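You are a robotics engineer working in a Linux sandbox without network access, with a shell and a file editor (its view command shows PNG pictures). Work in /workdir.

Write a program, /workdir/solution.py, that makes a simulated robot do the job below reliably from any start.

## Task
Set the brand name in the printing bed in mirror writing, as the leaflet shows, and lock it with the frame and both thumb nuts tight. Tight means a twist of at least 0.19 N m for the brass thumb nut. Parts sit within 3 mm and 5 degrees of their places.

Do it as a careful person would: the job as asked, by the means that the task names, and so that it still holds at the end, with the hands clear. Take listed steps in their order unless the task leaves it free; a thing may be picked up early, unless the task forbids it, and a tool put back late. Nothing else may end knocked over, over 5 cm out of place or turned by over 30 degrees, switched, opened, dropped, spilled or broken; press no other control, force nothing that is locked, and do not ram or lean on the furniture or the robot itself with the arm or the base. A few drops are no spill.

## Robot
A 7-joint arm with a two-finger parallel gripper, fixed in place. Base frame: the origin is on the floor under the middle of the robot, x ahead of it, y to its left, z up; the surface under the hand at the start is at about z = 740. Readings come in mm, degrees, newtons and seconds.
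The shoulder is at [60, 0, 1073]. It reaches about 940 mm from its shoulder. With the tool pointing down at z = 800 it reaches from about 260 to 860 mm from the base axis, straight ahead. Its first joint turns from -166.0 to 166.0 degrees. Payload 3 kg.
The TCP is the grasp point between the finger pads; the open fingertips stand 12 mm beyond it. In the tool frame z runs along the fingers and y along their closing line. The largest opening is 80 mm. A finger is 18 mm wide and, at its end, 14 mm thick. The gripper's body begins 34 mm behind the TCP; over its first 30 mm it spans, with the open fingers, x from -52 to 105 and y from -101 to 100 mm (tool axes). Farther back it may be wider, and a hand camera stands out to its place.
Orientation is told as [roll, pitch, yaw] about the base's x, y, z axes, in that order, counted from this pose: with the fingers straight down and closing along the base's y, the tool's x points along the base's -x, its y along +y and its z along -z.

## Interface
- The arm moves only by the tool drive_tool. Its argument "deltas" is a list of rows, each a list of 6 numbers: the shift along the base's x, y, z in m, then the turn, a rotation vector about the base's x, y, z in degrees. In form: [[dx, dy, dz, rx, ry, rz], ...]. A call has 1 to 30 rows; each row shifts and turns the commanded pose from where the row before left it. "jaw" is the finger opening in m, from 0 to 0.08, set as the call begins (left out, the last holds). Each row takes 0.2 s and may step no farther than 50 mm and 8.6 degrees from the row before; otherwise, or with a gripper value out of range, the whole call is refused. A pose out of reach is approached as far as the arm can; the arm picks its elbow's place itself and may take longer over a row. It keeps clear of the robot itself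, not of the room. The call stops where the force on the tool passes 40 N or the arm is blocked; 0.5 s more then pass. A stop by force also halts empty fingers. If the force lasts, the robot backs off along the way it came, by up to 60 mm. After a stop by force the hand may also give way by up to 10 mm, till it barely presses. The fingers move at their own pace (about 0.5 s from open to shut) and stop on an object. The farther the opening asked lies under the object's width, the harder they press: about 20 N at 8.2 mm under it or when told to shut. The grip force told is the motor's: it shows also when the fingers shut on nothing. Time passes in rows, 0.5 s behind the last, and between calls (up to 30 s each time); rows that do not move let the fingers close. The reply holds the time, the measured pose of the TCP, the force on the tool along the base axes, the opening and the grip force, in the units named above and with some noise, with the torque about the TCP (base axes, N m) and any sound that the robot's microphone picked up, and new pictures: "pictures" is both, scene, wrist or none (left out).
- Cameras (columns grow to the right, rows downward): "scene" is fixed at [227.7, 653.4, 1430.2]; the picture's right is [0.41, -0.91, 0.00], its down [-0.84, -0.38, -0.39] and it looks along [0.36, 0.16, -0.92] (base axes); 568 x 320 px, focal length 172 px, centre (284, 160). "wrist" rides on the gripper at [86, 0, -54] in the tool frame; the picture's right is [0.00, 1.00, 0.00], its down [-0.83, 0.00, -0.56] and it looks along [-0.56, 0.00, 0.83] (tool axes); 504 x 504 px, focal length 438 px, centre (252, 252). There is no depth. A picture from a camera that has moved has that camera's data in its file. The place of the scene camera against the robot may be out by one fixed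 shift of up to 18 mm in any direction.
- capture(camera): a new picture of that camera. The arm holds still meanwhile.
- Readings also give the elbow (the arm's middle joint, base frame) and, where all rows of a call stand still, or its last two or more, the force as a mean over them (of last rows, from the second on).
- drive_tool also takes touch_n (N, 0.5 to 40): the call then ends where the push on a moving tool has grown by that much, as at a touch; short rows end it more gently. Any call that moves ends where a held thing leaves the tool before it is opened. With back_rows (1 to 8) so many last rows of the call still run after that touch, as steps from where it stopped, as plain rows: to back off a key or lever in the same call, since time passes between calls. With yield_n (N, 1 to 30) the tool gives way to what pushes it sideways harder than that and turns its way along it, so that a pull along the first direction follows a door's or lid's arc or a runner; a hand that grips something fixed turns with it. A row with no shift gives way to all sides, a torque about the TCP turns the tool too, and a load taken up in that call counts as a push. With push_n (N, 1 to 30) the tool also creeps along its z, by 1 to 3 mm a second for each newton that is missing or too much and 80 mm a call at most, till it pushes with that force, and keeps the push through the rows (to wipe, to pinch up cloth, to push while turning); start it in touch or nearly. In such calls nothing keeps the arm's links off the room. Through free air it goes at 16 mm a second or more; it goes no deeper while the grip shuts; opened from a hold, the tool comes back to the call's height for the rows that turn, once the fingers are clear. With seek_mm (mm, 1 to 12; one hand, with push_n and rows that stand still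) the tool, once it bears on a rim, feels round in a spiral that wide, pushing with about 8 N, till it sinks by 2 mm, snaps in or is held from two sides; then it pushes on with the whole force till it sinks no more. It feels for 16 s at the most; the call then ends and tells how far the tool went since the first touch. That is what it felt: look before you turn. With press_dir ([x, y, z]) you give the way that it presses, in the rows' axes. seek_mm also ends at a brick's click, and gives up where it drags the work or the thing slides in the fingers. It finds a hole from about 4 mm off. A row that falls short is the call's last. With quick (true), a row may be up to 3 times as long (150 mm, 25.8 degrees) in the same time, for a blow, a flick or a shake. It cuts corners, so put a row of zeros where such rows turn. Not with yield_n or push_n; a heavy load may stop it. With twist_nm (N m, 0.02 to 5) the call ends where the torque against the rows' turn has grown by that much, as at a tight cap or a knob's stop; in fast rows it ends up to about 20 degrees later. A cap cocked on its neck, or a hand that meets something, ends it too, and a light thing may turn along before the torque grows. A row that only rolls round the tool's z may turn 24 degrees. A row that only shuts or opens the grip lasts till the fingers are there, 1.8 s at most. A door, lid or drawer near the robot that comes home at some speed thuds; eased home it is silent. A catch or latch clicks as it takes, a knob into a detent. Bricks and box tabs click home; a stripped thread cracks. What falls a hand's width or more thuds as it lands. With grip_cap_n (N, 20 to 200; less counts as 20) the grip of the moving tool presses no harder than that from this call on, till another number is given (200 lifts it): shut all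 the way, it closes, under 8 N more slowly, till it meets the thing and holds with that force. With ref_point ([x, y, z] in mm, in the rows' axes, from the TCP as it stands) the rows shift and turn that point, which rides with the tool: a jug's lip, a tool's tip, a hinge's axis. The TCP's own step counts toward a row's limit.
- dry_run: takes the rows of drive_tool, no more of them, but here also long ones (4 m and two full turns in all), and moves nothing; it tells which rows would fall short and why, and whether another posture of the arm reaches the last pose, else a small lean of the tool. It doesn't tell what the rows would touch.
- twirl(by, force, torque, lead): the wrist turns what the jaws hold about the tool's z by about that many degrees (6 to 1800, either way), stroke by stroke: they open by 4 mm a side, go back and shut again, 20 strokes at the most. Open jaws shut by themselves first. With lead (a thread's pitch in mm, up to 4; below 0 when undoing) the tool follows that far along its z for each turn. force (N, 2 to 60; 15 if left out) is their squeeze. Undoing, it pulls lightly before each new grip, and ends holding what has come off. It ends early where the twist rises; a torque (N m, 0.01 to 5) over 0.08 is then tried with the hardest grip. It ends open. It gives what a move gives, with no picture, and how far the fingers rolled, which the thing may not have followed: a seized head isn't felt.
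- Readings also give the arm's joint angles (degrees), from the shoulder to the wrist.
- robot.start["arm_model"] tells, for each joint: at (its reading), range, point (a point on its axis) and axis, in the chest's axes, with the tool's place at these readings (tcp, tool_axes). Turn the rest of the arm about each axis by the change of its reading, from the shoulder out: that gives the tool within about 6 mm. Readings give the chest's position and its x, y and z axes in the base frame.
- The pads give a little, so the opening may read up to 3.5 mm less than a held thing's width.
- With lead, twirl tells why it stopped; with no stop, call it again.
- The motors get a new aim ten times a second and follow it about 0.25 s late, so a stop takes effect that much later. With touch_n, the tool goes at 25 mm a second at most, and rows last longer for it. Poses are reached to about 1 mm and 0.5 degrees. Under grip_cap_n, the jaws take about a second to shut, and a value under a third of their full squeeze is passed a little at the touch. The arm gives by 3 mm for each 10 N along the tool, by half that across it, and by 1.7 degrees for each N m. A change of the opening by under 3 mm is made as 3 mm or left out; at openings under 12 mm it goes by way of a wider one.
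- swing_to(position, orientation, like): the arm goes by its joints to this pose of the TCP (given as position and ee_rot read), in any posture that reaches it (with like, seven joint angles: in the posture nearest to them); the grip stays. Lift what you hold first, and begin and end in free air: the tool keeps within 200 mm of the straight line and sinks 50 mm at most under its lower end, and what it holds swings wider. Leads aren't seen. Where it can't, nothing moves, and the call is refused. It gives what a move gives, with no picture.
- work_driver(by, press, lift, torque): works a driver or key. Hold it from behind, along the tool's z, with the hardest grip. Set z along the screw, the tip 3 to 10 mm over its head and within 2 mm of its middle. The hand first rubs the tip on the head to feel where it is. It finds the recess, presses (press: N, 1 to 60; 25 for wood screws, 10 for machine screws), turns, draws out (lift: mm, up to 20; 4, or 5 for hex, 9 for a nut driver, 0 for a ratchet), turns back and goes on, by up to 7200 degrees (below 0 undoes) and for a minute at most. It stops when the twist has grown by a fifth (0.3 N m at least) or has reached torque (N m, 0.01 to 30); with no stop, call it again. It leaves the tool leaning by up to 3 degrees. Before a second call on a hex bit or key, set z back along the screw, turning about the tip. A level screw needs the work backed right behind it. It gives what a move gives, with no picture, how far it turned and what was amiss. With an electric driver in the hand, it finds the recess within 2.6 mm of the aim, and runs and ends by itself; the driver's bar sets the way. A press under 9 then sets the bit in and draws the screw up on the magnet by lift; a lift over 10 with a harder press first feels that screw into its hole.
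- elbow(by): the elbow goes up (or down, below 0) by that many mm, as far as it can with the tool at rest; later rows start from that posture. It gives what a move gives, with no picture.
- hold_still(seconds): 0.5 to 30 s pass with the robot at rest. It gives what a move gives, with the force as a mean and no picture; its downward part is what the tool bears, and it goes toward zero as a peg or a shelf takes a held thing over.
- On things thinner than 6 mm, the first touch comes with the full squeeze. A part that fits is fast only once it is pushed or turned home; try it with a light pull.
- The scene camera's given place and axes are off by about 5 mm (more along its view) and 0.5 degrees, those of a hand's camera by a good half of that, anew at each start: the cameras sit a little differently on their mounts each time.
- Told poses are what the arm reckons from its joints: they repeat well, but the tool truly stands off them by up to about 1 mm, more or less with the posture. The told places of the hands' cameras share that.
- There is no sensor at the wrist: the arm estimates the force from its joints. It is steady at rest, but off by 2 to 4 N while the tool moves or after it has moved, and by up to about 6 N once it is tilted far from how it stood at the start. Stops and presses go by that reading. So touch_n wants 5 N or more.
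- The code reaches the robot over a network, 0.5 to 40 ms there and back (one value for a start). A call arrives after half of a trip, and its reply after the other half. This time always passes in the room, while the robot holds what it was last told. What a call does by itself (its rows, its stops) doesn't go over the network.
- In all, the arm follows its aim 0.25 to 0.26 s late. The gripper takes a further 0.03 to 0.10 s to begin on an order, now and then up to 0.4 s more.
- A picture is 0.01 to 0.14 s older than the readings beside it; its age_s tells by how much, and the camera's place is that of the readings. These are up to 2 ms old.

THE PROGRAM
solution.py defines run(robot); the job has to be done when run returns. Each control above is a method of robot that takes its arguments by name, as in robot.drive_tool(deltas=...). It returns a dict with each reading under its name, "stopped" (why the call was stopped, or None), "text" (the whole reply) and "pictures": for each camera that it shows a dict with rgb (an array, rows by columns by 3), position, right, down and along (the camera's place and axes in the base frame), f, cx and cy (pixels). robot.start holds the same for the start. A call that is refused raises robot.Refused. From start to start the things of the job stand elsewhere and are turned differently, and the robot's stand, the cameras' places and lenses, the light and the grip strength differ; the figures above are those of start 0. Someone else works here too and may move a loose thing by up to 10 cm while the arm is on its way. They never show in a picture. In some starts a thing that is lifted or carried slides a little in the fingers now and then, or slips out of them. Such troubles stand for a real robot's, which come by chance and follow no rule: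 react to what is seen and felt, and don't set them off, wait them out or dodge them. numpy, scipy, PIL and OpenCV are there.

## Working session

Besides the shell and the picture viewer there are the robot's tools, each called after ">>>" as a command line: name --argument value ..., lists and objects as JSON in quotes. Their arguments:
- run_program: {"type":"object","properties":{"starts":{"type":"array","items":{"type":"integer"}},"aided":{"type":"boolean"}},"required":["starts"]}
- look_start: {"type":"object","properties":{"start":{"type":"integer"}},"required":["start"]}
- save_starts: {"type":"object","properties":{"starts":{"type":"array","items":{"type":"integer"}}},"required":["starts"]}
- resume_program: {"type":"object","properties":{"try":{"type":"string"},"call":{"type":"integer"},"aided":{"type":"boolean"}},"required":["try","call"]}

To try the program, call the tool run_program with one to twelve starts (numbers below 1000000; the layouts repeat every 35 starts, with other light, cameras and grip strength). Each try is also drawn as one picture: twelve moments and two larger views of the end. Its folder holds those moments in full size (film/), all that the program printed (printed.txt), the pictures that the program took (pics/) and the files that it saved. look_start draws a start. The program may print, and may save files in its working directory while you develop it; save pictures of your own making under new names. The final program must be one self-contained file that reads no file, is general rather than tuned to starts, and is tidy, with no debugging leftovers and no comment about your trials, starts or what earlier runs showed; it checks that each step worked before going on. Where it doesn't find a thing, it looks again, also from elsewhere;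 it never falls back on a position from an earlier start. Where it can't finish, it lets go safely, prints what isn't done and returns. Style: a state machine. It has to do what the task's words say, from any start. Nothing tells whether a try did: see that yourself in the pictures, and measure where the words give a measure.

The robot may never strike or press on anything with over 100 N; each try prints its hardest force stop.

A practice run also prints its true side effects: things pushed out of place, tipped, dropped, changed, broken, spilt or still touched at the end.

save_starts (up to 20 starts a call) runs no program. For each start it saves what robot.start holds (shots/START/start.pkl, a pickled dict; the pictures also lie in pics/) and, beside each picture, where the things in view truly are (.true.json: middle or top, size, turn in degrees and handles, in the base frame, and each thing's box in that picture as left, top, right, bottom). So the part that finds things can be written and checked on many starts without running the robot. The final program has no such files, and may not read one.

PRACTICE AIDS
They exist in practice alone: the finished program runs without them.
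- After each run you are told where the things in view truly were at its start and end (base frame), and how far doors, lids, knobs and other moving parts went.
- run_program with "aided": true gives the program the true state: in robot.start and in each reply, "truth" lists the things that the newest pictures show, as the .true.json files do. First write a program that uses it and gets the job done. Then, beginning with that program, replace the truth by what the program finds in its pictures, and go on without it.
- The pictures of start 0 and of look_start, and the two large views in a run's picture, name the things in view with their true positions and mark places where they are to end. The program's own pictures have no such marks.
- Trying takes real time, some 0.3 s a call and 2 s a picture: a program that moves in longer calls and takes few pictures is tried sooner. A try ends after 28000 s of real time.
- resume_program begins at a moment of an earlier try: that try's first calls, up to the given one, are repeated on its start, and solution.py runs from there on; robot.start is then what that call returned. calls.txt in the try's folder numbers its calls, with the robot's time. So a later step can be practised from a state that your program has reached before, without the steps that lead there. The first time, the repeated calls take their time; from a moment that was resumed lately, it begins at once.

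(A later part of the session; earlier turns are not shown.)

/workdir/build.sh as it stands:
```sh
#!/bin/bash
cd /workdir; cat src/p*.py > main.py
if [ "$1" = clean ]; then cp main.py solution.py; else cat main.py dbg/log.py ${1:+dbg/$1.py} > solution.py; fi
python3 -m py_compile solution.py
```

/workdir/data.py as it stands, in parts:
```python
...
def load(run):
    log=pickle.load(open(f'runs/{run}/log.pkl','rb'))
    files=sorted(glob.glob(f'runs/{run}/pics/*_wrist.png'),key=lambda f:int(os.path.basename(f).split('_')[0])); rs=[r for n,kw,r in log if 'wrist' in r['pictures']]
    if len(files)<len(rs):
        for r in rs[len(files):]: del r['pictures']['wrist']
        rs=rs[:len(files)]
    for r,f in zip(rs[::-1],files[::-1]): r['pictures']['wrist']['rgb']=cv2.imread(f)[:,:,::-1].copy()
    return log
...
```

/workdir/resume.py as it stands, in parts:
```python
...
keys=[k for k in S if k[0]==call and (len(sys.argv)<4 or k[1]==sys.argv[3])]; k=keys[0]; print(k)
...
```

```bash
cd /workdir && cp solution.py final_v8.py && cat resume.py dbg/_resume.py; for d in runs/030* runs/031*; do echo "$d $(grep -m1 'width' $d/say.txt) | $(grep TIGHTEN $d/say.txt | tr '\n' ' ')"; done; python3 - <<'E'
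import pickle
L=pickle.load(open('/workdir/runs/030_start43/log.pkl','rb'))
for n,k,r in L[::-1]:
    T=[t for t in r.get('truth',[]) if 'nut' in t['name']]
    if T: print(T); print(r.keys()); print(r['text']); break
E
```

```text
# python3 resume.py RUN CALL [state] : builds solution.py that goes on from that state
import pickle,sys,base64,os,zlib
run,call=sys.argv[1],int(sys.argv[2]); S=pickle.load(open(f'runs/{run}/states.pkl','rb'))
keys=[k for k in S if k[0]==call and (len(sys.argv)<4 or k[1]==sys.argv[3])]; k=keys[0]; print(k)
import numpy as np, fix_state
_s=list(pickle.loads(S[k])); _s[2]=fix_state.upgrade(_s[2]); S[k]=pickle.dumps(tuple(_s))
from PIL import Image
start=pickle.load(open(f'runs/{run}/log.pkl','rb'))[0][2]
open('dbg/_resume.py','w').write(f'''
def experiment(robot):
    import base64,zlib
    job_vars,grasp,scene_vars,told,mount,arm_vars,votes,tried=_pickle.loads(zlib.decompress(base64.b64decode({base64.b64encode(zlib.compress(S[k]))!r})))
    now=robot.start; robot.start=_pickle.loads(base64.b64decode({base64.b64encode(pickle.dumps(start))!r}))
    job=Job(robot); robot.start=job.arm.reading=now
    vars(job).update(job_vars); job.grasp=grasp and Grasp(*grasp); vars(job.scene).update(scene_vars); vars(job.arm).update(arm_vars)
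    _unvotes(job.scene,votes); job.planner.tried=tried
    job.camera.told_mount,job.camera.mount=told,mount
    globals().get('tweak',lambda j:0)(job)
    job.run(State.{(sys.argv[4] if len(sys.argv)>4 else k[1]).upper()})
''')
os.system('./build.sh _resume')

def experiment(robot):
    import base64,zlib
    job_vars,grasp,scene_vars,told,mount,arm_vars=_pickle.loads(zlib.decompress(base64.b64decode(b'eJztnXdAVNe2/6kK9oJoNBrbCBoVC4iocZYaZXCkSlPQAaVJkTYwDCDIDDCDYMdeUCxYUCQYu6KiYscWsSSiiR0UO1j5HcXjHdac5S+/3Ptefnlv5g9u9uds1llrnbW/Z+9Fbma63oIPN7Q+fUynZZpmNJjsHTxlUoS32NcnU5mhF+YdIc7MMPSbEhEp7jg1ivlnvQDfYJ/MDOOpUSFh0t6iyaERvr1DooLFU7wjIrylmRmNRBG+k0OnRoojoiaLM+dnZuh/mpmZUX+qT+2U+ZlCrZTMEdqTMhWZTpmmQm2hnlAvNTPAIEPfRywN8/34Szp+AzPTlLXXdTO0h2Ta2dmNrmE+n34ItcSZk9JGTC+u7uTVafAxfrDtpq0fZJV8u9Lhlc/mpBZO19qy5dbaF/xTRvt0YuSVhXsdjV4fYeblH2kmMx4s5D9dtDu+Q8Bq/pKc7HNvvP34r21ki6MepfBNHm18lVhTyR/+qFnfQudeB7W++nnCz2TcyNAXR0zxjczMaDg5NDjYd7J4ChM8E+2I0KipYt8IJpiPadW2zRRqZ2gP+/TT6dPPMZ9+2nz6OeLTT/tPP50zhToZ+n4R3iG+zDhAV6gdlcLkgbnPFP8AceZsxrY4IjRqUrBvZkYncYBvx4/PqKPJl0dk0lHiHTnVRNzRj/HAJzPKNKB+QIOPGQ9oVDffRkwGMyIbJrQddIxv/G1SRjqTKRzjZ85n5309I1paNZ8+lZ/n9YQ/k0FrsKodCrWU4k/Z0hd7fwwvQD+jXiRTj94fsxhgNMLg06yuCshM/ZgQ3UlMjX4tuDtO0/pvX3eXv6HNNrFi2d0vzkeX7Jl/PDgacmt54e3P89jrO04N2DnBPVHNeTY4t5sbxs1k3PgzwWXUD/b19gv2FX/V05L9ZeNySu7zTz/1DF7d4xL/W5f8ienyW4WZrQIsFrWQwZQxSeflFrcLd/2UMLvxjSv8fMWcPjNi7hQOMW7SN0RPDnltLV6v5zvziwbdOTnk53J+kzsXF3fRucnPT/jJb8foP+mpfnBoaKQv8wAyGkR+XMI+nxb819xmfx0bTCs5otCZnQT4Nuw/dWy3d3KzDVGEW0/4zuMNqo90+XNuRzI14vtJrpjKCejwV9z1nH34pemvTqS7/zc3av/X9E+5G/DdX/Ew/IcGpWtWWf/3eNjxr3j4XUq5466VA/57POz0VzzstqsD42MFH1v8L/Gw81/xMNDv48fs4H+Lh13+iodbrW/FGq2E/x4Pu/4JDwvrexr177Z+9T72d1+aMqvZZczBz3wIO++/xEPeX8mh08c6fDD2IPed/8MedvsrOWQ//1YOp2MtIDzU/ZqHOp9m3uRvGuN+P3ZHeV0PwAs+cz477//Nw8F/ysOoDD3vCF9v9Reh7a56Qp1Pjg6fHqSl9d7q6rUWNsEwblyC/rwBMnhs1OT+SKdwGDIv6anNWTlcWPL6m4RFcfBiUuj8CdoSONx8Weagowmw51JU0Jk+sTDlm2nTmowPg1ZeKw43TZWB/3mtIzHbwyC5155WEwpkMGr7ji4bmbFxskfWNXcZ/Bg8KLBl03BIdox5ZsLMjx9+ZtG2a3Ew+XbS3NVzpRD7xuFGW4t4gMS9lkMqpDDut3pDhczYt+eH0ZaWUnBbMCP559nxMLzY8ul5Zr5dmHYbQYtYOJPavVOSlQLs/J4f06mWQkDblN1+3RWgPe23PPsBCqh4F93x27JpoB3jWr8Xwzt17e1478A0cJM1fVO5JhA8to6YdupRPBy4aH/gh85BULFm5r0XmxLhx53bpllcC4FXN9udLzoeD5sNng6Tu08FxWXfwY9SEsGr1YeAoLxA+DUhJzSt1zTYDt72h42DIPBi95cDghLBbnRWxbY7IRCTn1iUZDANsqN0Lta3nQr16unYmI1KBB2jYa/fj3aFCfdv75LqpcGCOR2TewV5Qe8B5i8sVynBfKm7f9/TzpB5z9ModLISPHPco2e5icDXIte+V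40CzFsNS50MbnDnoCTG860Sqr8bFvfypgjWT1ht7rJRCX7L3F8sPOQC3x6svOg4Xgk91rs/MJ00EX7z/GbOaAMlTIk5M2x+QRwUlJ+3WdQsCgIlq+9vXRIPIWZ6E4dLIqAiceXlbimxEKI7olVNjhgeJURMGx4UBybWUd03NYmAG+vliQnH48C/4yTzdpfE8FJQvqkoOR52v4mMPFAQAd5bnY1aLI2FTgMv1siCxBDjsI/v5hoHkS3uDO0mjICOmeLqoGw3kG+ZWrBzejLkvox/tfSQCMqSqiyd5svhQ7hC1+TpWHg+oucbjxo5zLg4W9u1mSfYt/k54VVzOdzjtxkaJnKHCZUHL3cOSoa7Nle3LdQTgT6sM7q3QQ5H2n9v8/1WZziTktC++IEcikwq9jqO9YCoy5M80k3k0Ou8bUz/w5Ewx+7N+hN7o2HF6Oj8+90iIUr/gkNEoBQMm7o3eTc0CubWWxd3r7kEpMrp1vlrxBC9P5435yBTf1aD/Fptj4Rya1nLAW+iIf73tKJ6FpHQrtHo2/o9pdBD8uO73/pEQXlNz/tjHSTg3jFzXEm+GNodebGri0wKG9cfnvHLBAmYaM2cUTVLDNqPbSeXz4wGJ69ucyY+Doeijen1Bq2Ihu0/pcxPOsn83lPjMvszUVDW4rsl97tHQP7196cfj5bA2c1yzwuOYni9q0WnC6uiYfN2swPy7yPg1I1jgrEzosFjYryv50wxtNx3ffmAm1Ew0N+0uLF/BIwf1a2fYN4kWDT5isuwtqlw8d0dl8tlXmDiAzFGUxTA36c4ENbFD57+XFph55MKuyKsf/8Q5gNJO/hNOxcowGC7ZdyJwEnQZ97JlfkDU4E3+1Ijl/reMMvCzmwts4d/1H1J/WdvfWHG7RMWhbJUaKA/YMm0xT5wX2F7LD9TAdOSV6THnkoCq1zn9ZesYqAk+rcuFyyTYN7o5gF3dsXC8/T5FcXhMniYHhiquBgDIxMuJn93IwlG9DDpu9gpDk7mt+Y1OZAEoVodIx5FxoDMZvKMoSOTwOPVyOWnE2IBdjdO9fCRQaebFoNXNZZCtcO48vTyJGh82cM3sU0cNOtqYdX2fCAcORXZLBeS644NUmrHT0PqXmfHzPXSB2O2bu6RBA8exy9+eFNcdxwWXTt+hq4/+9f1Fskj9cyjJWB4Mk0UuTAFYvvcGnYjSgK7WpsHBjFjWZs7m47eE4O3U/boKJ9keHhk+v1QZtxs1RiXEGbcftXrhvYffKHv1X3emyADHlf3Uax57ws3u/kHZzPj98cHjou45QVp3r+MyW2SDmc7hV06dtMLBuYluq1lxhr91+i/Rv81+q/Rf43+a/Rfo/8a/dfov0b/Nfqv0X+N/mv0X6P/Gv3X6L9G/zX6r9F/jf5r9F+j/xr91+i/Rv81+q/Rf43+a/Rfo/8a/dfov0b/Nfqv0X+N/mv0X6P/Gv3X6L9G/zX6r9F/jf5r9F+j/xr91+i/Rv81+q/Rf43+a/RfXf/bd5gSW6btClXNBpzbop8GSSbHiszHeEHD8/3v8Ncr4Uao7vKkBc6Ql58cX83of9Gqbhsb9hRBUbhs7gw9JVQslHewqXaFoQE+D7TeK6H/5fA/alYz16X6pyu2KmHL/fZQnu4CVQYFC4QeSnhh0kg/22IixLd1jrFs/Pfr/33pNwdep7nB1n7x/maxyZCwqlFpepEIKoyGhUfOkcMQG+8LNvfGQsAfF/zNqph6DHUuv97RE9YfXRQe2VgOXf2i2vvYuMPvF6KPVjLrYfj2bZJOjP7vEo9qWbBODjEW+/tuX+8My+VnjlbeksNCeXV6uLcHRPBWtCzorNH/b64n8houmwSXx7Qo72yUChM6Z7S5eNEL3B48dRjsrYC5zV0Hx5v4wdgxM/X2eqfCL+6Tev/o5QOX7gcHXtyqANuTx15uCJ8EyT1dXgT2SwXT/iMFFu+9YKNhnvXz4Qo4prWiYVtGn7R7nmusOz0VVk9pN3F9mg90M+zhnT7n79f/WDCw0T0cCOPPjhlkPii57lgnpXb8e0jd6+xY55+v/9OkHmv7DQ2Gxk7p/q/MZdDw+8BjvDHhoNP8glG9M3J4VOBn+DwzDqwbvp3VmNH/QZ3XTKs5lAB905QPevaNBcn1rvXjncPgdFG9bvnJjN6f2n3gwtYw2Cq3tjL4SQZDPNb36pEXBreFQ06muDH2hYPvTDcMh+KG0377lZn/aP6Ch4tK42B/q3XvRYye75P3yH7cNx6SFnTr2oTR/59atm4+ql88POI1G2XI6H+Sbu7x5Rnx8NO6ucE7/wP6L9BzeSvJCgSLVW69K1/EQ/w+bfc4iyB4GfJo/KNtiXCy04S5Ey+FgFl4tO4LRv8/XDV87B04FSqHNurzLDkROkTY9mu3JRDMT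s6vmGs+DdbbGXa6YhIEb0fkLx8dngirZrsc12bqpfuynw4tZPTfNLj5zgOeU+Gl0blw+5Ea/f+79f/XhsnJa09GwrmSxb3PM/o/JVW3jWfvSBigZzgaGP3nb95gZmsdBdcaPt4c10ICp3mmRXqbxQAwsfgho/9arb0nh+6LhO9014gGMvo/Mq6b1dwhkXDv3Ic2V7+XwuQdKU3aWEVBd371r78z+r+hrfC21W4xPG3kvFD+/4H+/936+8D3Wi/e/kBIuJS9Tn9Yct2xYUrt+LeQutfZseE/X38Dlh0KCPohGN5c6hm6cKAMauaMyjnC6K+4+f0+vHNyeJpXc9huThzsPNa+XwM9CQyJvPPzhAMJsImf+bNJ/1ho0UZ5eTSjvzVtF8ytUsignfzaqAOM/i4bf8wRfpbB6EUPXX9lxnF3gq7uHy8DJ50fiu0Z/W3NW7GknlIGK4carim6GAdhWQVe1plSWL/Ro6Vl73jY0MH41pXHUvhlf1AXF2YcYO795KKVFG6YHph/XBkPWQVFYb6Z/77+avRPo39/p/7NDTN+0ZvRP++M8NbxfWKg+fNFLm2skoC3ddSp99ti4VaHGW6/MvrX5YY0J+N4DHivbrj7aFkS3Kux82hiEwdT462M7u1n9K7f8pAdgTFgfk9s4TUqCXoYfBtVFB0LB3pskWQy+tchee37YzpSSF5wf3HjR0nwaFxX/UtN/n39++6P3ddWd0mC9k/XBY++Iq47DoiuHZej6+X/uv5361/nd48vLmf2n5fuXs79aYAMZnWvd3wZo3/LnR5pZ5+VQ6r34hpjZv/Z+bdQfbGuBHQb50zwYfaf+duX5zkx+tfMKu30fkb/Vi/UeeyaKgO3azP2tGP2m0+qfpiyqUAGW9/WHPZhxu+PaleZjJPBy+Xa+YcZ/Rtj8kNEHDP/u8fLjZ9cjoND/c91PTRfCn6zV+rZMftP0atR7QIY/du/rWXjRcw4dt7ZAZMZ/dNzavX2RXo8tHEZ2avB/wD9a9DO7uDyvDjoahpyzrppFIzgPQwLyYoHr7dxhyZJI0A+ptvIg7JYSOhyouGobDHscz38ck5EHOx5VfrOq1EEVLfLvjflaByELj61s91FMbh0XWizKi0eWqW3vzbr5wgIt40Nnrk4Fk7MN3n+jZ8YzrpMPVvkycxPlbaaKdDon1vabs9yJwm862/paL9IDJ2GdG+1LjkaAn2D2lm8Cgfr8lWXe8yLhs5D5rT3viCG5iubzb5dFAVzQo7cG9U3AgbzFpzsARKoNFwyucN4MfywyjbHd1E0SGYbGvr1j4DvFfE/BiZGQ6sWz8z6LBBDLx2LTusuR8GKRZN+kUyN+Lf159N/NPf7JPj0H8dl9ld1xsz+6tP4Obr+/F/X/279sQ489WibeTAklsi78i1lMPbS3aY/CcJhVXGP5RsY/dE93jt7x4w4aDtzS0hHLQn0u2c2uNnuBPCc9tbzee9YkHn4dHpnHwah78WiVEZPjLs1/U2yiTnvOr5+c5LRnxC9EPcUZsxbnJUkYPRHq6S1kbZ+OCyr6NJ+JjPf9cz7Ff5nmfU3Ym+Q2xwpPFi0YdwfpvHQrKIo++ZDKUB0vV+eMOO5Mc22XbeQwiXInxMsZ86pnb655zPnn68/f/f67xs54FXIzkiY9+bah7XHomH41YL+B0wjYa1jRpRBjBTaDIhptsciCsabScYcbSWB7stf2jZg9oHBqaZFpsXM/vjJymFRmyLharTomYO+BFZ4CO/vsIiECb/Ul3ky74v9BTc9DplGwerNb/nhzhJI6TBTR3e7GHgN1pbEK6WQCzGeCg8JvOo0YGTxEjFUWt55NEIZDeVGXddYvQkHx00t/QcuiwaRIuz0qMtiyFw9vfpFcRQ4x07ssXtABCw1leU5CSQw+Jm+7x5PMWg5XF8aw8xf/6OzfJRlBMC89nt0GXtr3aDCirG/fnf0uu7Xo6DpplkNjkVq1n9k0ELtD8z5a0CHJt80NZfBWsu9i64Kw0EyM3iZ5Wk53EzvFLhpQRxEvH0U15xZ/ydnNtdOOZwAL65umj6pTyy8Lbv8yo3Zfxi/mfftdbkM1rxr3HUjc95qn//9M/N8GTSwM8huyOw/DgdVpfzkKoOfAvklnsz+40TnOR6NkmVwwX1FP5MrcXD23Pq3/sx6jo26JIrpFw+/Db2yvl25FG4dO/vbNWbcbXvoWeMBUkj7Q79hz5nxYN55tfTkf2D9F0aVvRZ+cAHrTn8Y76uXBqv3lHdb7u4FXkaDnJ9uV0Luh3Fva446w7WmLiNcmPVv9sHRviJGBM91cqfPaK4EU+vGfUZXuYJu0cU5Y2qUcGXNxtaDdolgbYTNNa99SjA+p+j74YALLMwfuf8Os/6P9ez6zePEiWDpvbfemzZKuP1G/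u3LTW4ww6Xv8TGyZGg6IGfbsksiyFSuNnRfKIf0dXf8gmvGwrsfp7qP1kqGHTcN3rbo7gn1Ym4scTGSg9aD0LcVAe5g/L5R+NXgZHhhvff8GmMR1L911OvUZjmsn39+pM9+Z0irsNEufSiHpc++/bZdkAfEntN5erz737/+x31I5w+7FAiFzxulmEJy3bFBSu34RUjd6+zY4J+//hau0T9lMCIYkvWV7fsz+//edoUBd+3CgXellWkb5v2bkV7V8hWz/rxurdzbXofZ59Q3b+1elADZqXvO3esbC4Lvj5dUuYbBtqXdLM+lMO/v4vqG7vlhUNZlw8zOzPt37Q+n4pcz482nU9uucpfBtqsNdrxrGA5XXQzCnzHzG2jlHitj1l/1nd3dp8yTgvHy8hp+/3hwrt53ufEjKfi3yItMZsYVNrFPDAZKIWLr49zbzPqz8Zy2Ysu8f/76y33aPfZ6USS8Tj/t7lkYDRtm13vyulckzE/mzRkYKoVVV2Qr7IZFQcu1PbRimf3v8mhRyxBm/7tludzS9bAUro90cR28IxJ87pfvuf0+GmIHX2+5dHAkmJrW672tjxTO9twq3do/ChK0Rk/ScZRASGdzy8bM/nc4+PxyRq6pf4PlK0NLBwXD4v3pBmuZ/WdJ/aXPdjDvn8DsdluNSuTQpaWVvN6sONgdWF3WTVsCj0/rHnDclwAe5m2+N2DeP1rzExc2GhsGL/XawxNmP7k2R7o7dUsYLM0tzbHYLoPRv7/wXcSMs99k9S5g9p9PXj1WNjcIB0H2+IXVzHydrrcrNp+Pg3eBsU0//v1lw8AbTbv1jAfrPZU3HjDvH7vIcfsGMGM31+kVt5n3zzPF2LJtqfGQve7l3tD/wN9femy/4TK1pytc3XZhTIVeGvSZ+fLnKZO9wHLU2IMDc5RwSH+ofOMxZ9i4JdD43SQlVAeNXtLEm9H3EeVpAn0lZLSt2t63ixuc7Nd1hf87JXwouNCo2TkRjDqiHbY/Twldg11/D97vAkvN9vlJxithoX6/QcLAiWB8aInVGWb/qam//931t/TDFk/PAa5Q0vebNVKtNLBuUdCvwN8LrrV9l9E9WwlXbQquDjvrDHs2ftdp5UQlnA4N+l3oL4Kj83Qa2mkx5yPrR721ernByImeu+5WKUFwvdv8w1dE4PN4l2TfJiV0mP9s850jLtDn8qQBDV2VoOzWs9mGsIlg71f48qaBEgrWOO03qQiENikbI1oOSa471kupHTeaWvc6O9bT1N8/vf78+z3OERm7QopkzfrxjP7d8Wk46ISbF3i+vH/7W+b8nbrSuVP6Vmfwc2yzI57RvwcW0x7ttxbBDyUTXgxlzt/DVlzrXb+xG3T9Ic7vxFslVE7s8egh8/7fb9act5U5f3sbDtvQb50L6Ld+ElU+TglNT83xM3acCCsNU83PNdLU3//2+nuRvtTY18MVoq0nD+mmnQZd62VvHJngBc8W/Tp3NlN/d0cvvi/TdoG7tzv9dpbRv0GnhvE2ZotgksWyfgOZ+lMOOpRz1MkNXhm4fXhQrYRrW5t4L9DxgsjL90tOMfUX+/qA9I9qF/Bd3yprHqN/679tlynYPBF+j8wJEzP157xFu031jUA4lPljcofByXXHuim14w8hda+zY11N/f3T6884UVow6EQg+OcGzXJg9KXOmNGXT+MHIXWvs+P/AfqTfnzWmM2FIvBOCts9bpsCjL9zrtjcxxdeRgT10XFVwJNJHXrs8ZsIE4bfdX3TWAE2Fe08+if7wNP+t85kF6TCygf7DDM8vMBt0cqBXTYo4MCSG8qX232gxvOH/IETFbA6xPBpt4kiGOtudLlIn7Hnt74q3sAH3rYvsLu6NxWsNnhcOjgsGA7E261LtZJBQOOexy8w5++w+vzcLufl8K55+zdP58VB7tnXwsn1JCAQtnO/fTABmt2+Nm6FRSxsX/vmTShz/r694nX+U6UM5MX2Q29uC4MqNyODITtk8GubPjl6zPk7vpH9nN0eMtg8OOWhmDl/zzk25a5umgx2/1FUan85DkIc1pZmL5SCst437Q72iYfMI1fllk+lcMvttfw2M17Ryz6z3xApbIu1K3ZOj4ejq5OheOE/v/469E1J1omUwJSH5av6z0qBkXszJYnMWNn4ew9fZhya9jbH8Y4Y3o164nrJIxkWtmy47Cwzbhdo1ryeZzLk5i76vaTSFyK0ZmxNHZAB1Qd3HD/xxBfmdjkRsIsZ201I7j71khfoT5jlY6KXDkvD1zQN+MULuk4/02EcMx4SEfutvVUwLO3UYXX4YBksfLduaerocJj6dN+YNhfl4JpdktFgdhzM3v780owGEjjrO3DJA0Z/LJ379rxiFQvzs908+juFQdHznt5/zJDBy0k9pKtzwyDg8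fwTvXfJ4MYiXs+TzHju/BFOuRNkMMy92mZg/XCwnLVpTxUzf/Ooab+5X4iDD7FtXp9aKoUm9R3eHmP0ZnTY3ROTXkqharBwayUzXrZn5PUJIIVx79qfnqCIh3t5LXNfLP33n3/Wvmg/C+a85zOosd/k4cl1xw1SasfMea/OdXbc4N9//rXftjk5OEr88WtX1b+ta6CeULf227rAV0trevaTt5Jcj4PXVy+fEG+WVvtNYD8qoA53I3giwXMIXkLwKsSDx9fy+gTHfrIc+8ly7CfLsZ8sx36ynPLzuxnc3BrxnuNqeZmSm+N4WY7jZTmOl+U4XpbjeFmO42U5jpflOF6WU/GGIl7hVst3Krk5zg/LcX5YjvPDcpwfluP8sBznh+U4PyzH+WE5zg/LcX5YjvOT68qdH5bj/LAc54flauvalVjXrsQ6deWOl+U4XpbjeFmO4w124Y6X5ThelqvpgwuhDy6EPrgQ692FWO8uxHp34Y6X5Tjens7c8bJcTR+cCX1wJvTBmdAHZ0IfnAkdcCZ0wJnQAWdCB5wJHXAidMCJ0AEnQgecCB1wInTAidABJ0IHnAgdcCJ0wInQASdiXTgS69qRWNeOxLp2JNa1I/G+diTe146EDjgSOuBI6IAjsS4ciHXtQKxrB2JdOxDr2oF47zsQ730HQgccCB1wUItXa+Stqkp3OzX/63AzgrsRPJHgOQQvIXgV4leE6vZnHK4syx9ayyUKxK1quT3BqflZmJvXchOCq9k3J+ybf91+Xjo3LyV4DcFNMri5/8x/caOUssLJZupxqXJ7gksInkVwRTo3zyN4KcFrMOcR/vMI/3mE/zzC/89cRNxXLS4eERePiIunHpdpg8LEYmN1/1W5hOAiwo6C4HkEV/UTHKvfD75bqGZHlava2dvBoFnOCFBb16q8iuCquqTK+TO5uT/BZxN8J8HLCF5/Fjc3Q9xkFHe8LMfxshzHy/LWM7k5zgPLcR5YjvPAcpwHluM8sBzngeVUHtwInkjwKoJ/NxvlXwBq+q/KcwiuVocCog4FRB0KuJ8Ly9XqU0DUp4CoTwHxXIREXQmJuhIS9SAk7murNn/6hKZ6yvlugNd7HZ6H+EV37vksp+aXIt5yPGAdq8NV7XD1eTKJPg/mOYjjvg3mZgTH98V9G8yp+5YQvApx3IfBHPuP+zCYY/9xHwZz7D/uw2BO+c+uL5bjvgrmOF7cV8Ecx4v7KpjjeHFfBXMcL+6rYE7Fa4047p9gjuPFfRLM1daFK7EuXLnjxX0VzHG8uK+COY4X908wx88d908wV1unLsS6c+GOC/dPMMdx4f7Jlzp35o4L90kwV1u/ztxxsVxtPTpzx4X7IZjjuHA/5EvdOnHHhfsemKutUyfuuHDfA3O1derEnQfc98BcbZ06cecB9z2+1LMjsU4dufOA+x6Yq61TR+54cd8Dc7V16sgdL+57fKlnB27/cX8Dc7V158AdF+5vYK62Th2448L9DcxV4qrTT1CJi7PvgbkZwd0InkjwHIKXELwKcbbvgf1kOfaT5dhP3D/BXNVP1b4Kew7FXELwLMw/91VMCK5m34qwb0XYNyfsmxP2zQn75l+3z+4/MS8leA3B2fNCJu5vpHJz1bi4+jOYSwieRfBigovSubmC4HkELyV4DeY8Il4eES+PiJdHxPuZWxL3VYuXR8TLI+LlEfHy1OPl6vNgLiF4FsEtCfsigisInkdw1bhU+z8igisIrmpfta+iqj9c/SLMVXWeq1+EuT/BZxN8J8HLCM72STA3I7gb4mzfA+cB95cwx/nB/SXMW8/k5jhvuL+EOc4b7i9hjvOG+0uY47zh/hLmiVQ+CV5C8CqCs/2oL88R9aMwV6tnAfdzxP0ozNXqXMD9HHE/CnO1+hcQ9S8g6lxA1LmAyL+QqFshUbdCom6FRN0KiboVEnUrJOK1JfJmq2aHsz+GeR7ibL9LRHBsB/fNMC9FHPfNMMf2cT8Nc2x/rAe3fZarzufqz9wm+jOYuxE8keA5BC9BHP/7J5hjP3FfBXPsJ+6rYI79xH0VzKsQx30SzHFcuE+COfaf5dh/3D/BHPuP+yeYs+ua5bhPgjmOC/dJMMf+4z4J5th/3CfBHPvP9gdmK7k59h/3QzBXq3Mnos6duP3H/Q3Msf+4j4G52npx5PYf9zcwV1svjtzx4v4G5mrrxZGoNwdu/3G/AnO1deHA7SfuV2Cuti4c1Pzk7EtgXp+Yb0ZwN4InEjyH4CWIs/0B7CfuS2CO/cR9CcxV/VTtJ7DnQcztCS4heBbmn/sJ7Lkbc7X7WhH3tSLua/X1+xZjbk74Y074Y074Y074Y074Y/51f9h9AualBK9R4Vz9DcxV4+Lqb2AuIXgWwYsJLiL8VBA8j+ClVLyY84g88Ig88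Ig88Ig88Ig88Ig88Ig88Ig88Ig88Ig88NTzoNpPUI2Xqx+CuYTgWQQvJrgl4Y+I4AqCq+ZBtb+h6j9XnwRzBcEp+6p55uqfYF5FcJX9AGf/BHN/gs8m+E6ClxGcPVdiboY47pNgXkJwnAfcJ8G89UxujvOD+ySY4/zgPgnmOD+4T4I5lR83gidS+SR4CcGr8PNC/RDM1epTwP28cD8Ec7W6FXA/L9wPwVytngVEPQuIehYQ9Swg6lnA/bxYjp8X7qt8yb+QqHMhUedCos4/88oMbq5W/0Ki/oVE/QuJfNoSz8VWzQ5nvwXzPMRxvwVzbAf3WzAvRRz3WzDH9nG/BXNsH/dbMMd2cB/mNjp3s/twcyV3HwDzRILnII7//QTMsX18Tsecsl+COP73EDDH98Xna8zxffH5muX4vIx5GcGxP/j8izn2B59/vzyXz+fK2Upujv3E52LM6xP21erHgagfB6J+HNTi4jz/Yl6fmG9GcDeCJxIc+4PPuZhjf/A5F3PsDz7nfuRc51zM7QkuIXgW5uici7nafa2I+1oR97X6+n2LMTcn/DEn/DEn/DEn/DEn/DH/uj+srmJeSvAaFc51zsVcNS6ucy7mEoJnEbyY4CLCTwXB8wheSsWLOY/IA4/IA4/IA4/IA4/IA4/IA4/IA4/IA4/IA4/IA089D6rnRNU8cJ1/MbcnuITgWQQvJrgl4aeI4AqCq+aH6/yLuYTgloQdEcEVBFf1h+tcjHkVwdl9MubsfhhzPsH9CT6b4DsJXkZw9nyBuRni+LyMeQnBcX7weRlznB98XsYc5weflzHH+cHnZcxxfvB5GXM3gidS+cT5R+dfzNXqUMCdf3z+xVytPgVEfQqI+hQQ9Skg6lNA1KeAqE8BUZ8C7vzj869aPnH+hUTdCom6RedczNXqVkjUrZCoWyFRt0KiboVE3QqJvNkSdWJLPF9bNT85z8ssx+dlzBUEp+yUIo7Py5hj+/i8jDm2j8/LmGM7+Lxsjs597H4+mThXYp6IOP57KObYDj4PYp6DOD7fYV5GcOwPPsdhruJPnXOTyn05z3GY1yfsuBEc35c9N+H74nMZ5mbYvo26Ha5zB+b2BJcQPIvgbB1iXkrwGoKz///uZOJ8gbk9wSUEzyK4KJ2bKwieR/BSgtdgziPi4hFx8Yi4eERcPCIuHhEXj4iLR8TFU4+La/+PuT3BJQTPIrglcV8RwRUEV42Xa5+PuSUxX0RwBcFV78u1n8e8hOBVBGf3UZiz+wHM+QT3J/hsgu8keBnB2f0A5maI430+5jg/eJ+POc4P3udjjvOD9/mY4/zgfT7mOD94n485lR83nE+0b8dcrd4ERL0JiHoTEPUmIOpNQNSbgKg3AVFvAqLeBES9CYh6E3DnE+/b1fKJ8y8k6lBI1CHat2OuVodCog6FRB0KiToUEnUoJOpQSNSh8Ot5yMF5syXqypaoB1u1uDj/XoZ5HuJ4n485Nb8UcbzPxxzbx/t8zLF9vM/HHNvH+3/MVd/XXPvVS0ruvzuwHO9LMS8jOLaP96tf7mvDbZ/lqva59pmYlxK8RoVz7fcwVxA8j+ClBFe7L9rXYS4huJqfPMJPHuEnj/CTp+4n1z4NcwnBLQk7IoIrCK7qP9e+C3MRwRUEp+yr5odrP4Z5CcGrCM7qOeZ8gvsTfDbBdxK8DHG8j8Icx4X3UZiz733M2fca5jgPeH+FOc4D3l9hjvOA91df8oP2RZirPXcB8dwFxHMXcOeH5Tg/eL+EuVqdCIg6ERB1IiDqRPD1/LDvfczNEP/y3sd1IiTqSkjUlZCoHyFRP0KifoRE/QiJ+hES9SPkzg/eF33Jjy1RJ7Zq/nDuWy4pufuWmCsIju3gfQvm2A7et2Beijjet2CO7eN9C+bUe5yd3zWN+z2OuYLganZ4hB0eYYf3dTulBK9R4VzvTcxFBFcQPI/gqv5wvU8xFxFcQXDV+3K9HzEvzuDm7LrGnE9wf4LPRvzL37nSuHkOwbH/+D2IOY4Lvwcxx/Hi9yDmOF78HvySBwF3vPi9hrna8xJwx4vfa5irPV8Bdx7w+w5ztecuIJ674Ot52EnwMpxPIVEPQqIehMTzFRLPV0g8XyHxfIVEXLbE87Il8mZL5M1WzT7n+RrzPMTx+whzPJ99j1gSXERwbB+/pzAvJXgN4vj9hTm+L35/fcmPJ5E3T7X5nO8dMfHeERPvC8xV7ajqc1OCWxJc1Q6XbmNeSXC2/lnO6lVWBjfH9rF+Yo7tY33DHN8X6xXmanEJvn5fPo5XyO0Py9XyICTyICTyIFTzh3MdYa5AHNc/VSdHUP4lGdw8C3E2P3g+fi6YF2P7Qu75OG8M//htK1FqX7Ii1BPqffqOlRHTFZXN3+69ML5w9Tuf9OToh/wn2S27P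n5/i3/xuO67NQUuB9/c9drwtqaSb1gy7Pn8NqP473dX/9I8SsTXctI59uLok8LMBYPOhpwZy9/4eM3oZ8zvVTc4+6M8+mEh3HoZv3SUsNYR8vOE/9HBr/n30z2x8OiysYV2uTq9bgc85Bs2nvLuYfPf+YMjZ5s+LnY+aJOyIvYD45/xzbt2mVMd+ZvtlWsXJQznn2xccGeL4dvCtjOHeBXndyoceLxXejnzeyXfWC+6E/Cw0OiO05N12n/Ov2mZphm63lNC1L+tRsVRra750uxDOwq/79tLPressvDK1oTn5S4/Fp45zXzM48FRcnbZxLJK/sGs0vPHmHmpC+K3+MXF8z9dz5RCqyHZJ70XxxfW3rjjkOY5v9w+zQTm9/GzUvmnHM0wiAwIjQr24fpiHaFuyidH29T+gh0sXfLxs7vw0w2OzKn9Yh69yDDvqZkBlgFGIwz4j/YHzY9LhcxUxkJGQ3FoaLAo2Heqvzjg84R7Tp4ur8qmfJ7QSBIxJVIsCvXzi/QVf55xV2/n2JYfXFgTEaHBwaKQKT4+wb6fJ3zyZfqog7UTGnyaEOE91b/udXGtgShxZu//AyT/lCI=')))
    now=robot.start; robot.start=_pickle.loads(base64.b64decode(b'gASVeRAAAAAAAAB9lCiMB3N0b3BwZWSUTowEdGV4dJRYUQEAAHQ6IDAuMApwb3NpdGlvbjogWzE5Mi44LCA0MjUuNiwgMTA3OC41XQplZV9yb3Q6IFswLjAsIC0wLjEsIDAuMV0KZm9yY2U6IFswLjAsIDAuMCwgMC4wXQptb21lbnQ6IFswLjAsIDAuMCwgMC4wXQpncmlwX3dpZHRoOiA4MC4wCmdyaXBfZm9yY2U6IDAuMApqb2ludCBhbmdsZXM6IFs3MS42LCAtMTcuOSwgMS4xLCAxMzYuOCwgMC4zLCA2MS4wLCA3Mi4zXQplbGJvdzogWzUzLjIsIC0xNi45LCAxMzk4LjhdCmNoZXN0IHBvc2l0aW9uOiBbMC4wLCAtMC4xLCAxMDczLjFdCmNoZXN0IGF4ZXM6IFtbMS4wLCAwLjAwMDIsIDAuMF0sIFstMC4wMDAyLCAxLjAsIDAuMF0sIFswLjAsIDAuMCwgMS4wXV2UjAF0lEcAAAAAAAAAAIwIcG9zaXRpb26UXZQoR0BoGZmZmZmaR0B6mZmZmZmaR0CQ2gAAAAAAZYwGZWVfcm90lF2UKEcAAAAAAAAAAEe/uZmZmZmZmkc/uZmZmZmZmmWMBWZvcmNllF2UKEcAAAAAAAAAAEcAAAAAAAAAAEcAAAAAAAAAAGWMBm1vbWVudJRdlChHAAAAAAAAAABHAAAAAAAAAABHAAAAAAAAAABljApncmlwX3dpZHRolEdAVAAAAAAAAIwKZ3JpcF9mb3JjZZRHAAAAAAAAAACMDGpvaW50IGFuZ2xlc5RdlChHQFHmZmZmZmZHwDHmZmZmZmZHP/GZmZmZmZpHQGEZmZmZmZpHP9MzMzMzMzNHQE6AAAAAAABHQFITMzMzMzNljAVlbGJvd5RdlChHQEqZmZmZmZpHwDDmZmZmZmZHQJXbMzMzMzNljA5jaGVzdCBwb3NpdGlvbpRdlChHAAAAAAAAAABHv7mZmZmZmZpHQJDEZmZmZmZljApjaGVzdCBheGVzlF2UKF2UKEc/8AAAAAAAAEc/Kjbi6xxDLUcAAAAAAAAAAGVdlChHvyo24uscQy1HP/AAAAAAAABHAAAAAAAAAABlXZQoRwAAAAAAAAAARwAAAAAAAAAARz/wAAAAAAAAZWWMBXRydXRolF2UKH2UKIwEbmFtZZSMDmxldHRlciBtIGJsb2NrlIwGY2VudHJllF2UKEdAY4AAAAAAAEdAhuAAAAAAAEdAh6AAAAAAAGWMBHNpemWUXZQoR0A+AAAAAAAAR0BGAAAAAAAAR0BAAAAAAAAAZYwDeWF3lEdAMwAAAAAAAIwEdGlsdJRLAIwKZm9vdF90b3BfepRdlChHQIcgAAAAAABHQIggAAAAAABldX2UKGgdjA5sZXR0ZXIgYSBibG9ja5RoH12UKEdAbIAAAAAAAEdAfjAAAAAAAEdAh6AAAAAAAGVoIV2UKEdAOgAAAAAAAEdARgAAAAAAAEdAQAAAAAAAAGVoI0fAGAAAAAAAAGgkSwBoJV2UKEdAhyAAAAAAAEdAiCAAAAAAAGV1fZQoaB2MDmxldHRlciByIGJsb2NrlGgfXZQoR0CB2AAAAAAAR0B5sAAAAAAAR0CHoAAAAAAAZWghXZQoR0A3AAAAAAAAR0BGAAAAAAAAR0BAAAAAAAAAZWgjR0A5AAAAAAAAaCRLAGglXZQoR0CHIAAAAAAAR0CIIAAAAA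AAZXV9lChoHYwObGV0dGVyIGwgYmxvY2uUaB9dlChHQHuQAAAAAABHQHOAAAAAAABHQIegAAAAAABlaCFdlChHQDQAAAAAAABHQEYAAAAAAABHQEAAAAAAAABlaCNHwGQgAAAAAABoJEsAaCVdlChHQIcgAAAAAABHQIggAAAAAABldX2UKGgdjA5sZXR0ZXIgaSBibG9ja5RoH12UKEdAdpAAAAAAAEdAc2AAAAAAAEdAh6AAAAAAAGVoIV2UKEdAKgAAAAAAAEdARgAAAAAAAEdAQAAAAAAAAGVoI0dAZGAAAAAAAGgkSwBoJV2UKEdAhyAAAAAAAEdAiCAAAAAAAGV1fZQoaB2MDmxldHRlciBjIGJsb2NrlGgfXZQoR0BaAAAAAAAAR0CDwAAAAAAAR0CHoAAAAAAAZWghXZQoR0A2AAAAAAAAR0BGAAAAAAAAR0BAAAAAAAAAZWgjR8BggAAAAAAAaCRLAGglXZQoR0CHIAAAAAAAR0CIIAAAAAAAZXV9lChoHYwObGV0dGVyIG8gYmxvY2uUaB9dlChHQHQwAAAAAABHQHgwAAAAAABHQIegAAAAAABlaCFdlChHQDgAAAAAAABHQEYAAAAAAABHQEAAAAAAAABlaCNHQCoAAAAAAABoJEsAaCVdlChHQIcgAAAAAABHQIggAAAAAABldX2UKGgdjA5sZXR0ZXIgdCBibG9ja5RoH12UKEdAWsAAAAAAAEdAiIAAAAAAAEdAh6AAAAAAAGVoIV2UKEdANQAAAAAAAEdARgAAAAAAAEdAQAAAAAAAAGVoI0fAWoAAAAAAAGgkSwBoJV2UKEdAhyAAAAAAAEdAiCAAAAAAAGV1fZQoaB2MDWxvY2tpbmcgZnJhbWWUaB9dlChHQG/gAAAAAABHQIhIAAAAAABHQIcwAAAAAABlaCFdlChHQHJAAAAAAABHQEwAAAAAAABHQBQAAAAAAABlaCNHwEeAAAAAAABoJEsAaCVdlChHQIcgAAAAAABHQIdIAAAAAABldX2UKGgdjA9icmFzcyB0aHVtYiBudXSUaB9dlChHQGxgAAAAAABHQISgAAAAAABHQIdYAAAAAABlaCFdlChHQDkAAAAAAABHQDkAAAAAAABHQCwAAAAAAABlaCNHQDQAAAAAAABoJEsAaCVdlChHQIcgAAAAAABHQIeQAAAAAABldX2UKGgdjA9icmFzcyB0aHVtYiBudXSUaB9dlChHQIGIAAAAAABHQHWgAAAAAABHQIdYAAAAAABlaCFdlChHQDkAAAAAAABHQDkAAAAAAABHQCwAAAAAAABlaCNHwGGgAAAAAABoJEsAaCVdlChHQIcgAAAAAABHQIeQAAAAAABldX2UKGgdjAxwcmludGluZyBiZWSUaB9dlChHQHZwAAAAAABHQH9QAAAAAABHQIe4AAAAAABlaCFdlChHQHMAAAAAAABHQFIAAAAAAABHQEMAAAAAAABlaCNHwEaAAAAAAABoJEsAaCVdlChHQIcgAAAAAABHQIhQAAAAAABldX2UKGgdjApmcmFtZSByZXN0lGgfXZQoR0B7gAAAAAAAR0CCMAAAAAAAR0CHWAAAAAAAZWghXZQoR0BtQAAAAAAAR0BSAAAAAAAAR0AsAAAAAAAAZWgjR8BGgAAAAAAAaCRLAGglXZQoR0CHIAAAAAAAR0CHkAAAAAAAZXVljAhwaWN0dXJlc5R9lCiMBXNjZW5llH2UKIwIcG9zaXRpb26UjBZudW1weS5fY29yZS5tdWx0aWFycmF5lIwMX3JlY29uc3RydWN0lJOUjAVudW1weZSMB25kYXJyYXmUk5RLAIWUQwFilIeUUpQoSwFLA4WUaGuMBWR0eXBllJOUjAJmOJSJiIeUUpQoSwOMATyUTk5OSv////9K/////0sAdJRiiUMYZmZmZmZ2bEAzMzMzM2uEQM3MzMzMWJZAlHSUYowFcmlnaHSUaGpobUsAhZRob4eUUpQoSwFLA4WUaHeJQxiDUUmdgCbaP/fkYaHWNO2/AAAAAAAAAACUdJRijARkb3dulGhqaG1LAIWUaG+HlFKUKEsBSwOFlGh3iUMYpSxDHOvi6r9uowG8BRLYv49TdCSX/9i/lHSUYowFYWxvbmeUaGpobUsAhZRob4eUUpQoSwFLA4WUaHeJQxg3iUFg5dDWP1mGONbFbcQ/vVKWIY517b+UdJRijAFmlEdAZXMzMzMzM4wCY3iUR0BxwAAAAAAAjAJjeZRHQGQAAAAAAACMBWFnZV9zlEc/up++dsi0OYwDcmdilE51jAV3cmlzdJR9lCiMCHBvc2l0aW9ulGhqaG1LAIWUaG+HlFKUKEsBSwOFlGh3iUMYmpmZmZl5WkBmZmZmZoZ6QJqZmZmZs5FAlH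SUYowFcmlnaHSUaGpobUsAhZRob4eUUpQoSwFLA4WUaHeJQxhfB84ZUdprvwAAAAAAAPA/YTJVMCqpUz+UdJRijARkb3dulGhqaG1LAIWUaG+HlFKUKEsBSwOFlGh3iUMYO99PjZdu6j8VjErqBDRhP5kqGJXUCeI/lHSUYowFYWxvbmeUaGpobUsAhZRob4eUUpQoSwFLA4WUaHeJQxiZKhiV1AniP+CcEaW9wWc/O99PjZdu6r+UdJRiaJFHQHtYAAAAAACMAmN4lEdAb4AAAAAAAIwCY3mUR0BvgAAAAAAAjAVhZ2Vfc5RHP7tkWhysCDFolU51dYwJYXJtX21vZGVslH2UKIwCYXSUXZQoR0BR49cKPXCkR8Ax3Cj1wo9cRz/w9cKPXCj2R0BhGj1wo9cKRz/RR64UeuFIR0BOfCj1wo9cR0BSEzMzMzMzZYwFcmFuZ2WUXZQoXZQoR8BkgAAAAAAAR0BkgAAAAAAAZV2UKEfAWMAAAAAAAEdAWMAAAAAAAGVdlChHwGSAAAAAAABHQGSAAAAAAABlXZQoR0AYAAAAAAAAR0BlwAAAAAAAZV2UKEfAZIAAAAAAAEdAZIAAAAAAAGVdlChHwECAAAAAAABHQGZgAAAAAABlXZQoR8BqIAAAAAAAR0BdwAAAAAAAZWWMBXBvaW50lF2UKF2UKEdATgAAAAAAAEcAAAAAAAAAAEcAAAAAAAAAAGVdlChHQE4AAAAAAABHAAAAAAAAAABHAAAAAAAAAABlXZQoR0A9TMzMzMzNR8BW+ZmZmZmaR0ByzMzMzMzNZV2UKEdASlmZmZmZmkfAMQAAAAAAAEdAdGGZmZmZmmVdlChHQGTAAAAAAABHQHVYAAAAAABHQGqJmZmZmZplXZQoR0BkwAAAAAAAR0B1WAAAAAAAR0BqiZmZmZmaZV2UKEdAaBZmZmZmZkdAepZmZmZmZkdAWlmZmZmZmmVljARheGlzlF2UKF2UKEcAAAAAAAAAAEcAAAAAAAAAAEc/8AAAAAAAAGVdlChHv+5a7mMfiglHP9Q/5ckdFORHAAAAAAAAAABlXZQoR7+41P3ztkWiR7/Sn752yLQ5Rz/udSVGCqZMZV2UKEe/7ocrAgxJukc/0y5I6Kcd50e/d1jiGWUr1GVdlChHP9Dye7L+xW1HP+qvTw2ETQFHv97+xW1c+q1lXZQoR7/ugkC3gDRuRz/TULDye7L/R79Yk3S8an76ZV2UKEc/XX2/SH/Lkkc/Q6kqMFUyYUe/8AAAAAAAAGVljAZzbGlkZXOUXZQoiYmJiYmJiWWMA3RjcJRdlChHQGgczMzMzM1HQHqYAAAAAABHQBWZmZmZmZpljAl0b29sX2F4ZXOUXZQoXZQoR7/wAAAAAAAAR79i13MY/FBIR79dfb9If8uSZV2UKEe/YtdzGPxQSEc/8AAAAAAAAEc/Q6kqMFUyYWVdlChHP119v0h/y5JHP0OpKjBVMmFHv/AAAAAAAABlZXV1Lg=='))
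    job=Job(robot); robot.start=job.arm.reading=now
    vars(job).update(job_vars); job.grasp=grasp and Grasp(*grasp); vars(job.scene).update(scene_vars); vars(job.arm).update(arm_vars)
    job.camera.told_mount,job.camera.mount=told,mount
    globals().get('tweak',lambda j:0)(job)
    job.run(State.TIGHTEN)
runs/030_start35 [37]     width 35.3 force 43.9 [-1.3, 1.0, -0.3] | [243] TIGHTEN first nut t=590 [403] TIGHTEN second nut t=807 
runs/030_start39 [64]     width 35.3 force 32.3 [1.8, 0.3, -1.5] | [310] TIGHTEN first nut t=759 [469] TIGHTEN second nut t=970 
runs/030_start41 [35]     width 35.4 force 28.0 [0.0, 0.0, 1.1] | [252] TIGHTEN first nut t=598 [414] TIGHTEN second nut t=794 
runs/030_start43 [50]     width 35.1 force 43.4 [0.7, 0.1, 1.8] | [273] TIGHTEN first nut t=677 [422] TIGHTEN second nut t=881 
runs/030_start44 [35]     width 35.1 force 38.9 [-0.1, 0.7, 0.9] | [234] TIGHTEN first nut t=572 [382] TIGHTEN second nut t=768 
runs/030_start57 [40]     width 35.3 force 43.3 [-0.1, -1.7, 2.3] | [274] TIGHTEN first nut t=659 [468] TIGHTEN second nut t=957 
runs/030_start58 [34]     width 29.7 force 30.6 [0.2, 2.5, -1.4] | [281] TIGHTEN first nut t=686 [438] TIGHTEN second nut t=882 
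runs/030_start62 [47]     width 35.3 force 35.8 [-0.8, -0.5, 0.2] | [320] TIGHTEN first nut t=751 [472] TIGHTEN second nut t=949 
runs/030_start65 [36]     width 35.3 force 21.5 [-1.8, -0.9, 0.1] | [263] TIGHTEN first nut t=592 [420] TIGHTEN second nut t=793 
runs/030_start67 [45]     width 35.4 force 29.6 [0.3, -0.8, 0.4] | [255] TIGHTEN first nut t=596 [424] TIGHTEN second nut t=829 
runs/030_start68 [32]     width 35.2 force 44.4 [-0.4, 0.4, -1.2] | [265] TIGHTEN first nut t=632 [422] TIGHTEN second nut t=850 
runs/030_start69 [52]     width 29.7 force 20.8 [0.2, -0.1, -1.1] | [255] TIGHTEN first nut t=627 [419] TIGHTEN second nut t=832 
runs/031_start71 [32]     width 35.3 force 41.0 [-0.9, -0.2, -0.9] | [331] TIGHTEN first nut t=902 [483] TIGHTEN second nut t=1109 
runs/031_start73 [32]     width 35.2 force 32.7 [0.7, -0.2, -0.8] | [354] TIGHTEN first nut t=876 [524] TIGHTEN second nut t=1111 
runs/031_start77 [38]     width 35.2 force 43.9 [-0.5, 0.3, -0.9] | [293] TIGHTEN first nut t=667 [475] TIGHTEN second nut t=919 
runs/031_start80 [39]     width 35.1 force 40.9 [-0.4, -1.3, -0.9] | [391] TIGHTEN first nut t=946 [549] TIGHTEN second nut t=1167 
runs/031_start83 [34]     width 35.2 force 43.0 [-0.3, -0.6, -1.5] | [338] TIGHTEN first nut t=849 [533] TIGHTEN second nut t=1142 
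runs/031_start85 [33]     width 29.8 force 23.2 [0.4, -2.2, 0.5] | [286] TIGHTEN first nut t=671 [476] TIGHTEN second nut t=950 
runs/031_start88 [36]     width 35.3 force 34.1 [1.1, -1.5, -2.1] | [296] TIGHTEN first nut t=671 [460] TIGHTEN second nut t=887 
runs/031_start90 [35]     width 35.2 force 40.8 [0.0, 0.6, -0.9] | [359] TIGHTEN first nut t=877 [511] TIGHTEN second nut t=1082 
runs/031_start91 [32]     width 35.3 force 39.4 [0.1, -0.4, 0.9] | [336] TIGHTEN first nut t=800 [516] TIGHTEN second nut t=1064 
runs/031_start94 [36]     width 35.3 force 37.7 [1.6, -2.4, -0.8] | [369] TIGHTEN first nut t=876 [525] TIGHTEN second nut t=1076 
runs/031_start95 [36]     width 35.5 force 27.7 [0.7, -0.1, -1.2] | [254] TIGHTEN first nut t=594 [440] TIGHTEN second nut t=858 
runs/031_start99 [34]     width 35.4 force 27.2 [-2.6, -1.7, -1.0] | [380] TIGHTEN first nut t=937 [543] TIGHTEN second nut t=1134 
[{'name': 'brass thumb nut', 'centre': [303.0, 628.0, 774.0], 'size': [25.0, 25.0, 14.0], 'yaw': 41.0, 'tilt': 0, 'foot_top_z': [767.0, 781.0]}, {'name': 'brass thumb nut', 'centre': [486.0, 443.0, 774.0], 'size': [25.0, 25.0, 14.0], 'yaw': -18.0, 'tilt': 0, 'foot_top_z': [767.0, 781.0]}]
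dict_keys(['stopped', 'text', 't', 'position', 'ee_rot', 'force', 'mean force', 'moment', 'grip_width', 'grip_force', 'joint angles', 'elbow', "joints allow a turn about the tool's z of", 'chest position', 'chest axes', 'truth', 'pictures'])
t: 1052.1
position: [429.6, 485.8, 997.4]
ee_rot: [0.0, 5.3, 124.5]
force: [-0.3, 0.8, -0.6]
mean force: [-0.46, 0.76, -0.79]
moment: [-0.15, -0.21, -0.09]
grip_width: 80.1
grip_force: 0.1
joint angles: [50.7, 15.8, 3.5, 108.5, -7.0, 57.8, -66.5]
elbow: [160.8, 131.0, 1354.9]
joints allow a turn about the tool's z of: [190.0, -150.0]
chest position: [-0.0, 0.1, 1073.0]
chest axes: [[1.0, 0.0, 0.0], [0.0, 1.0, 0.0], [0.0, 0.0, 1.0]]
```

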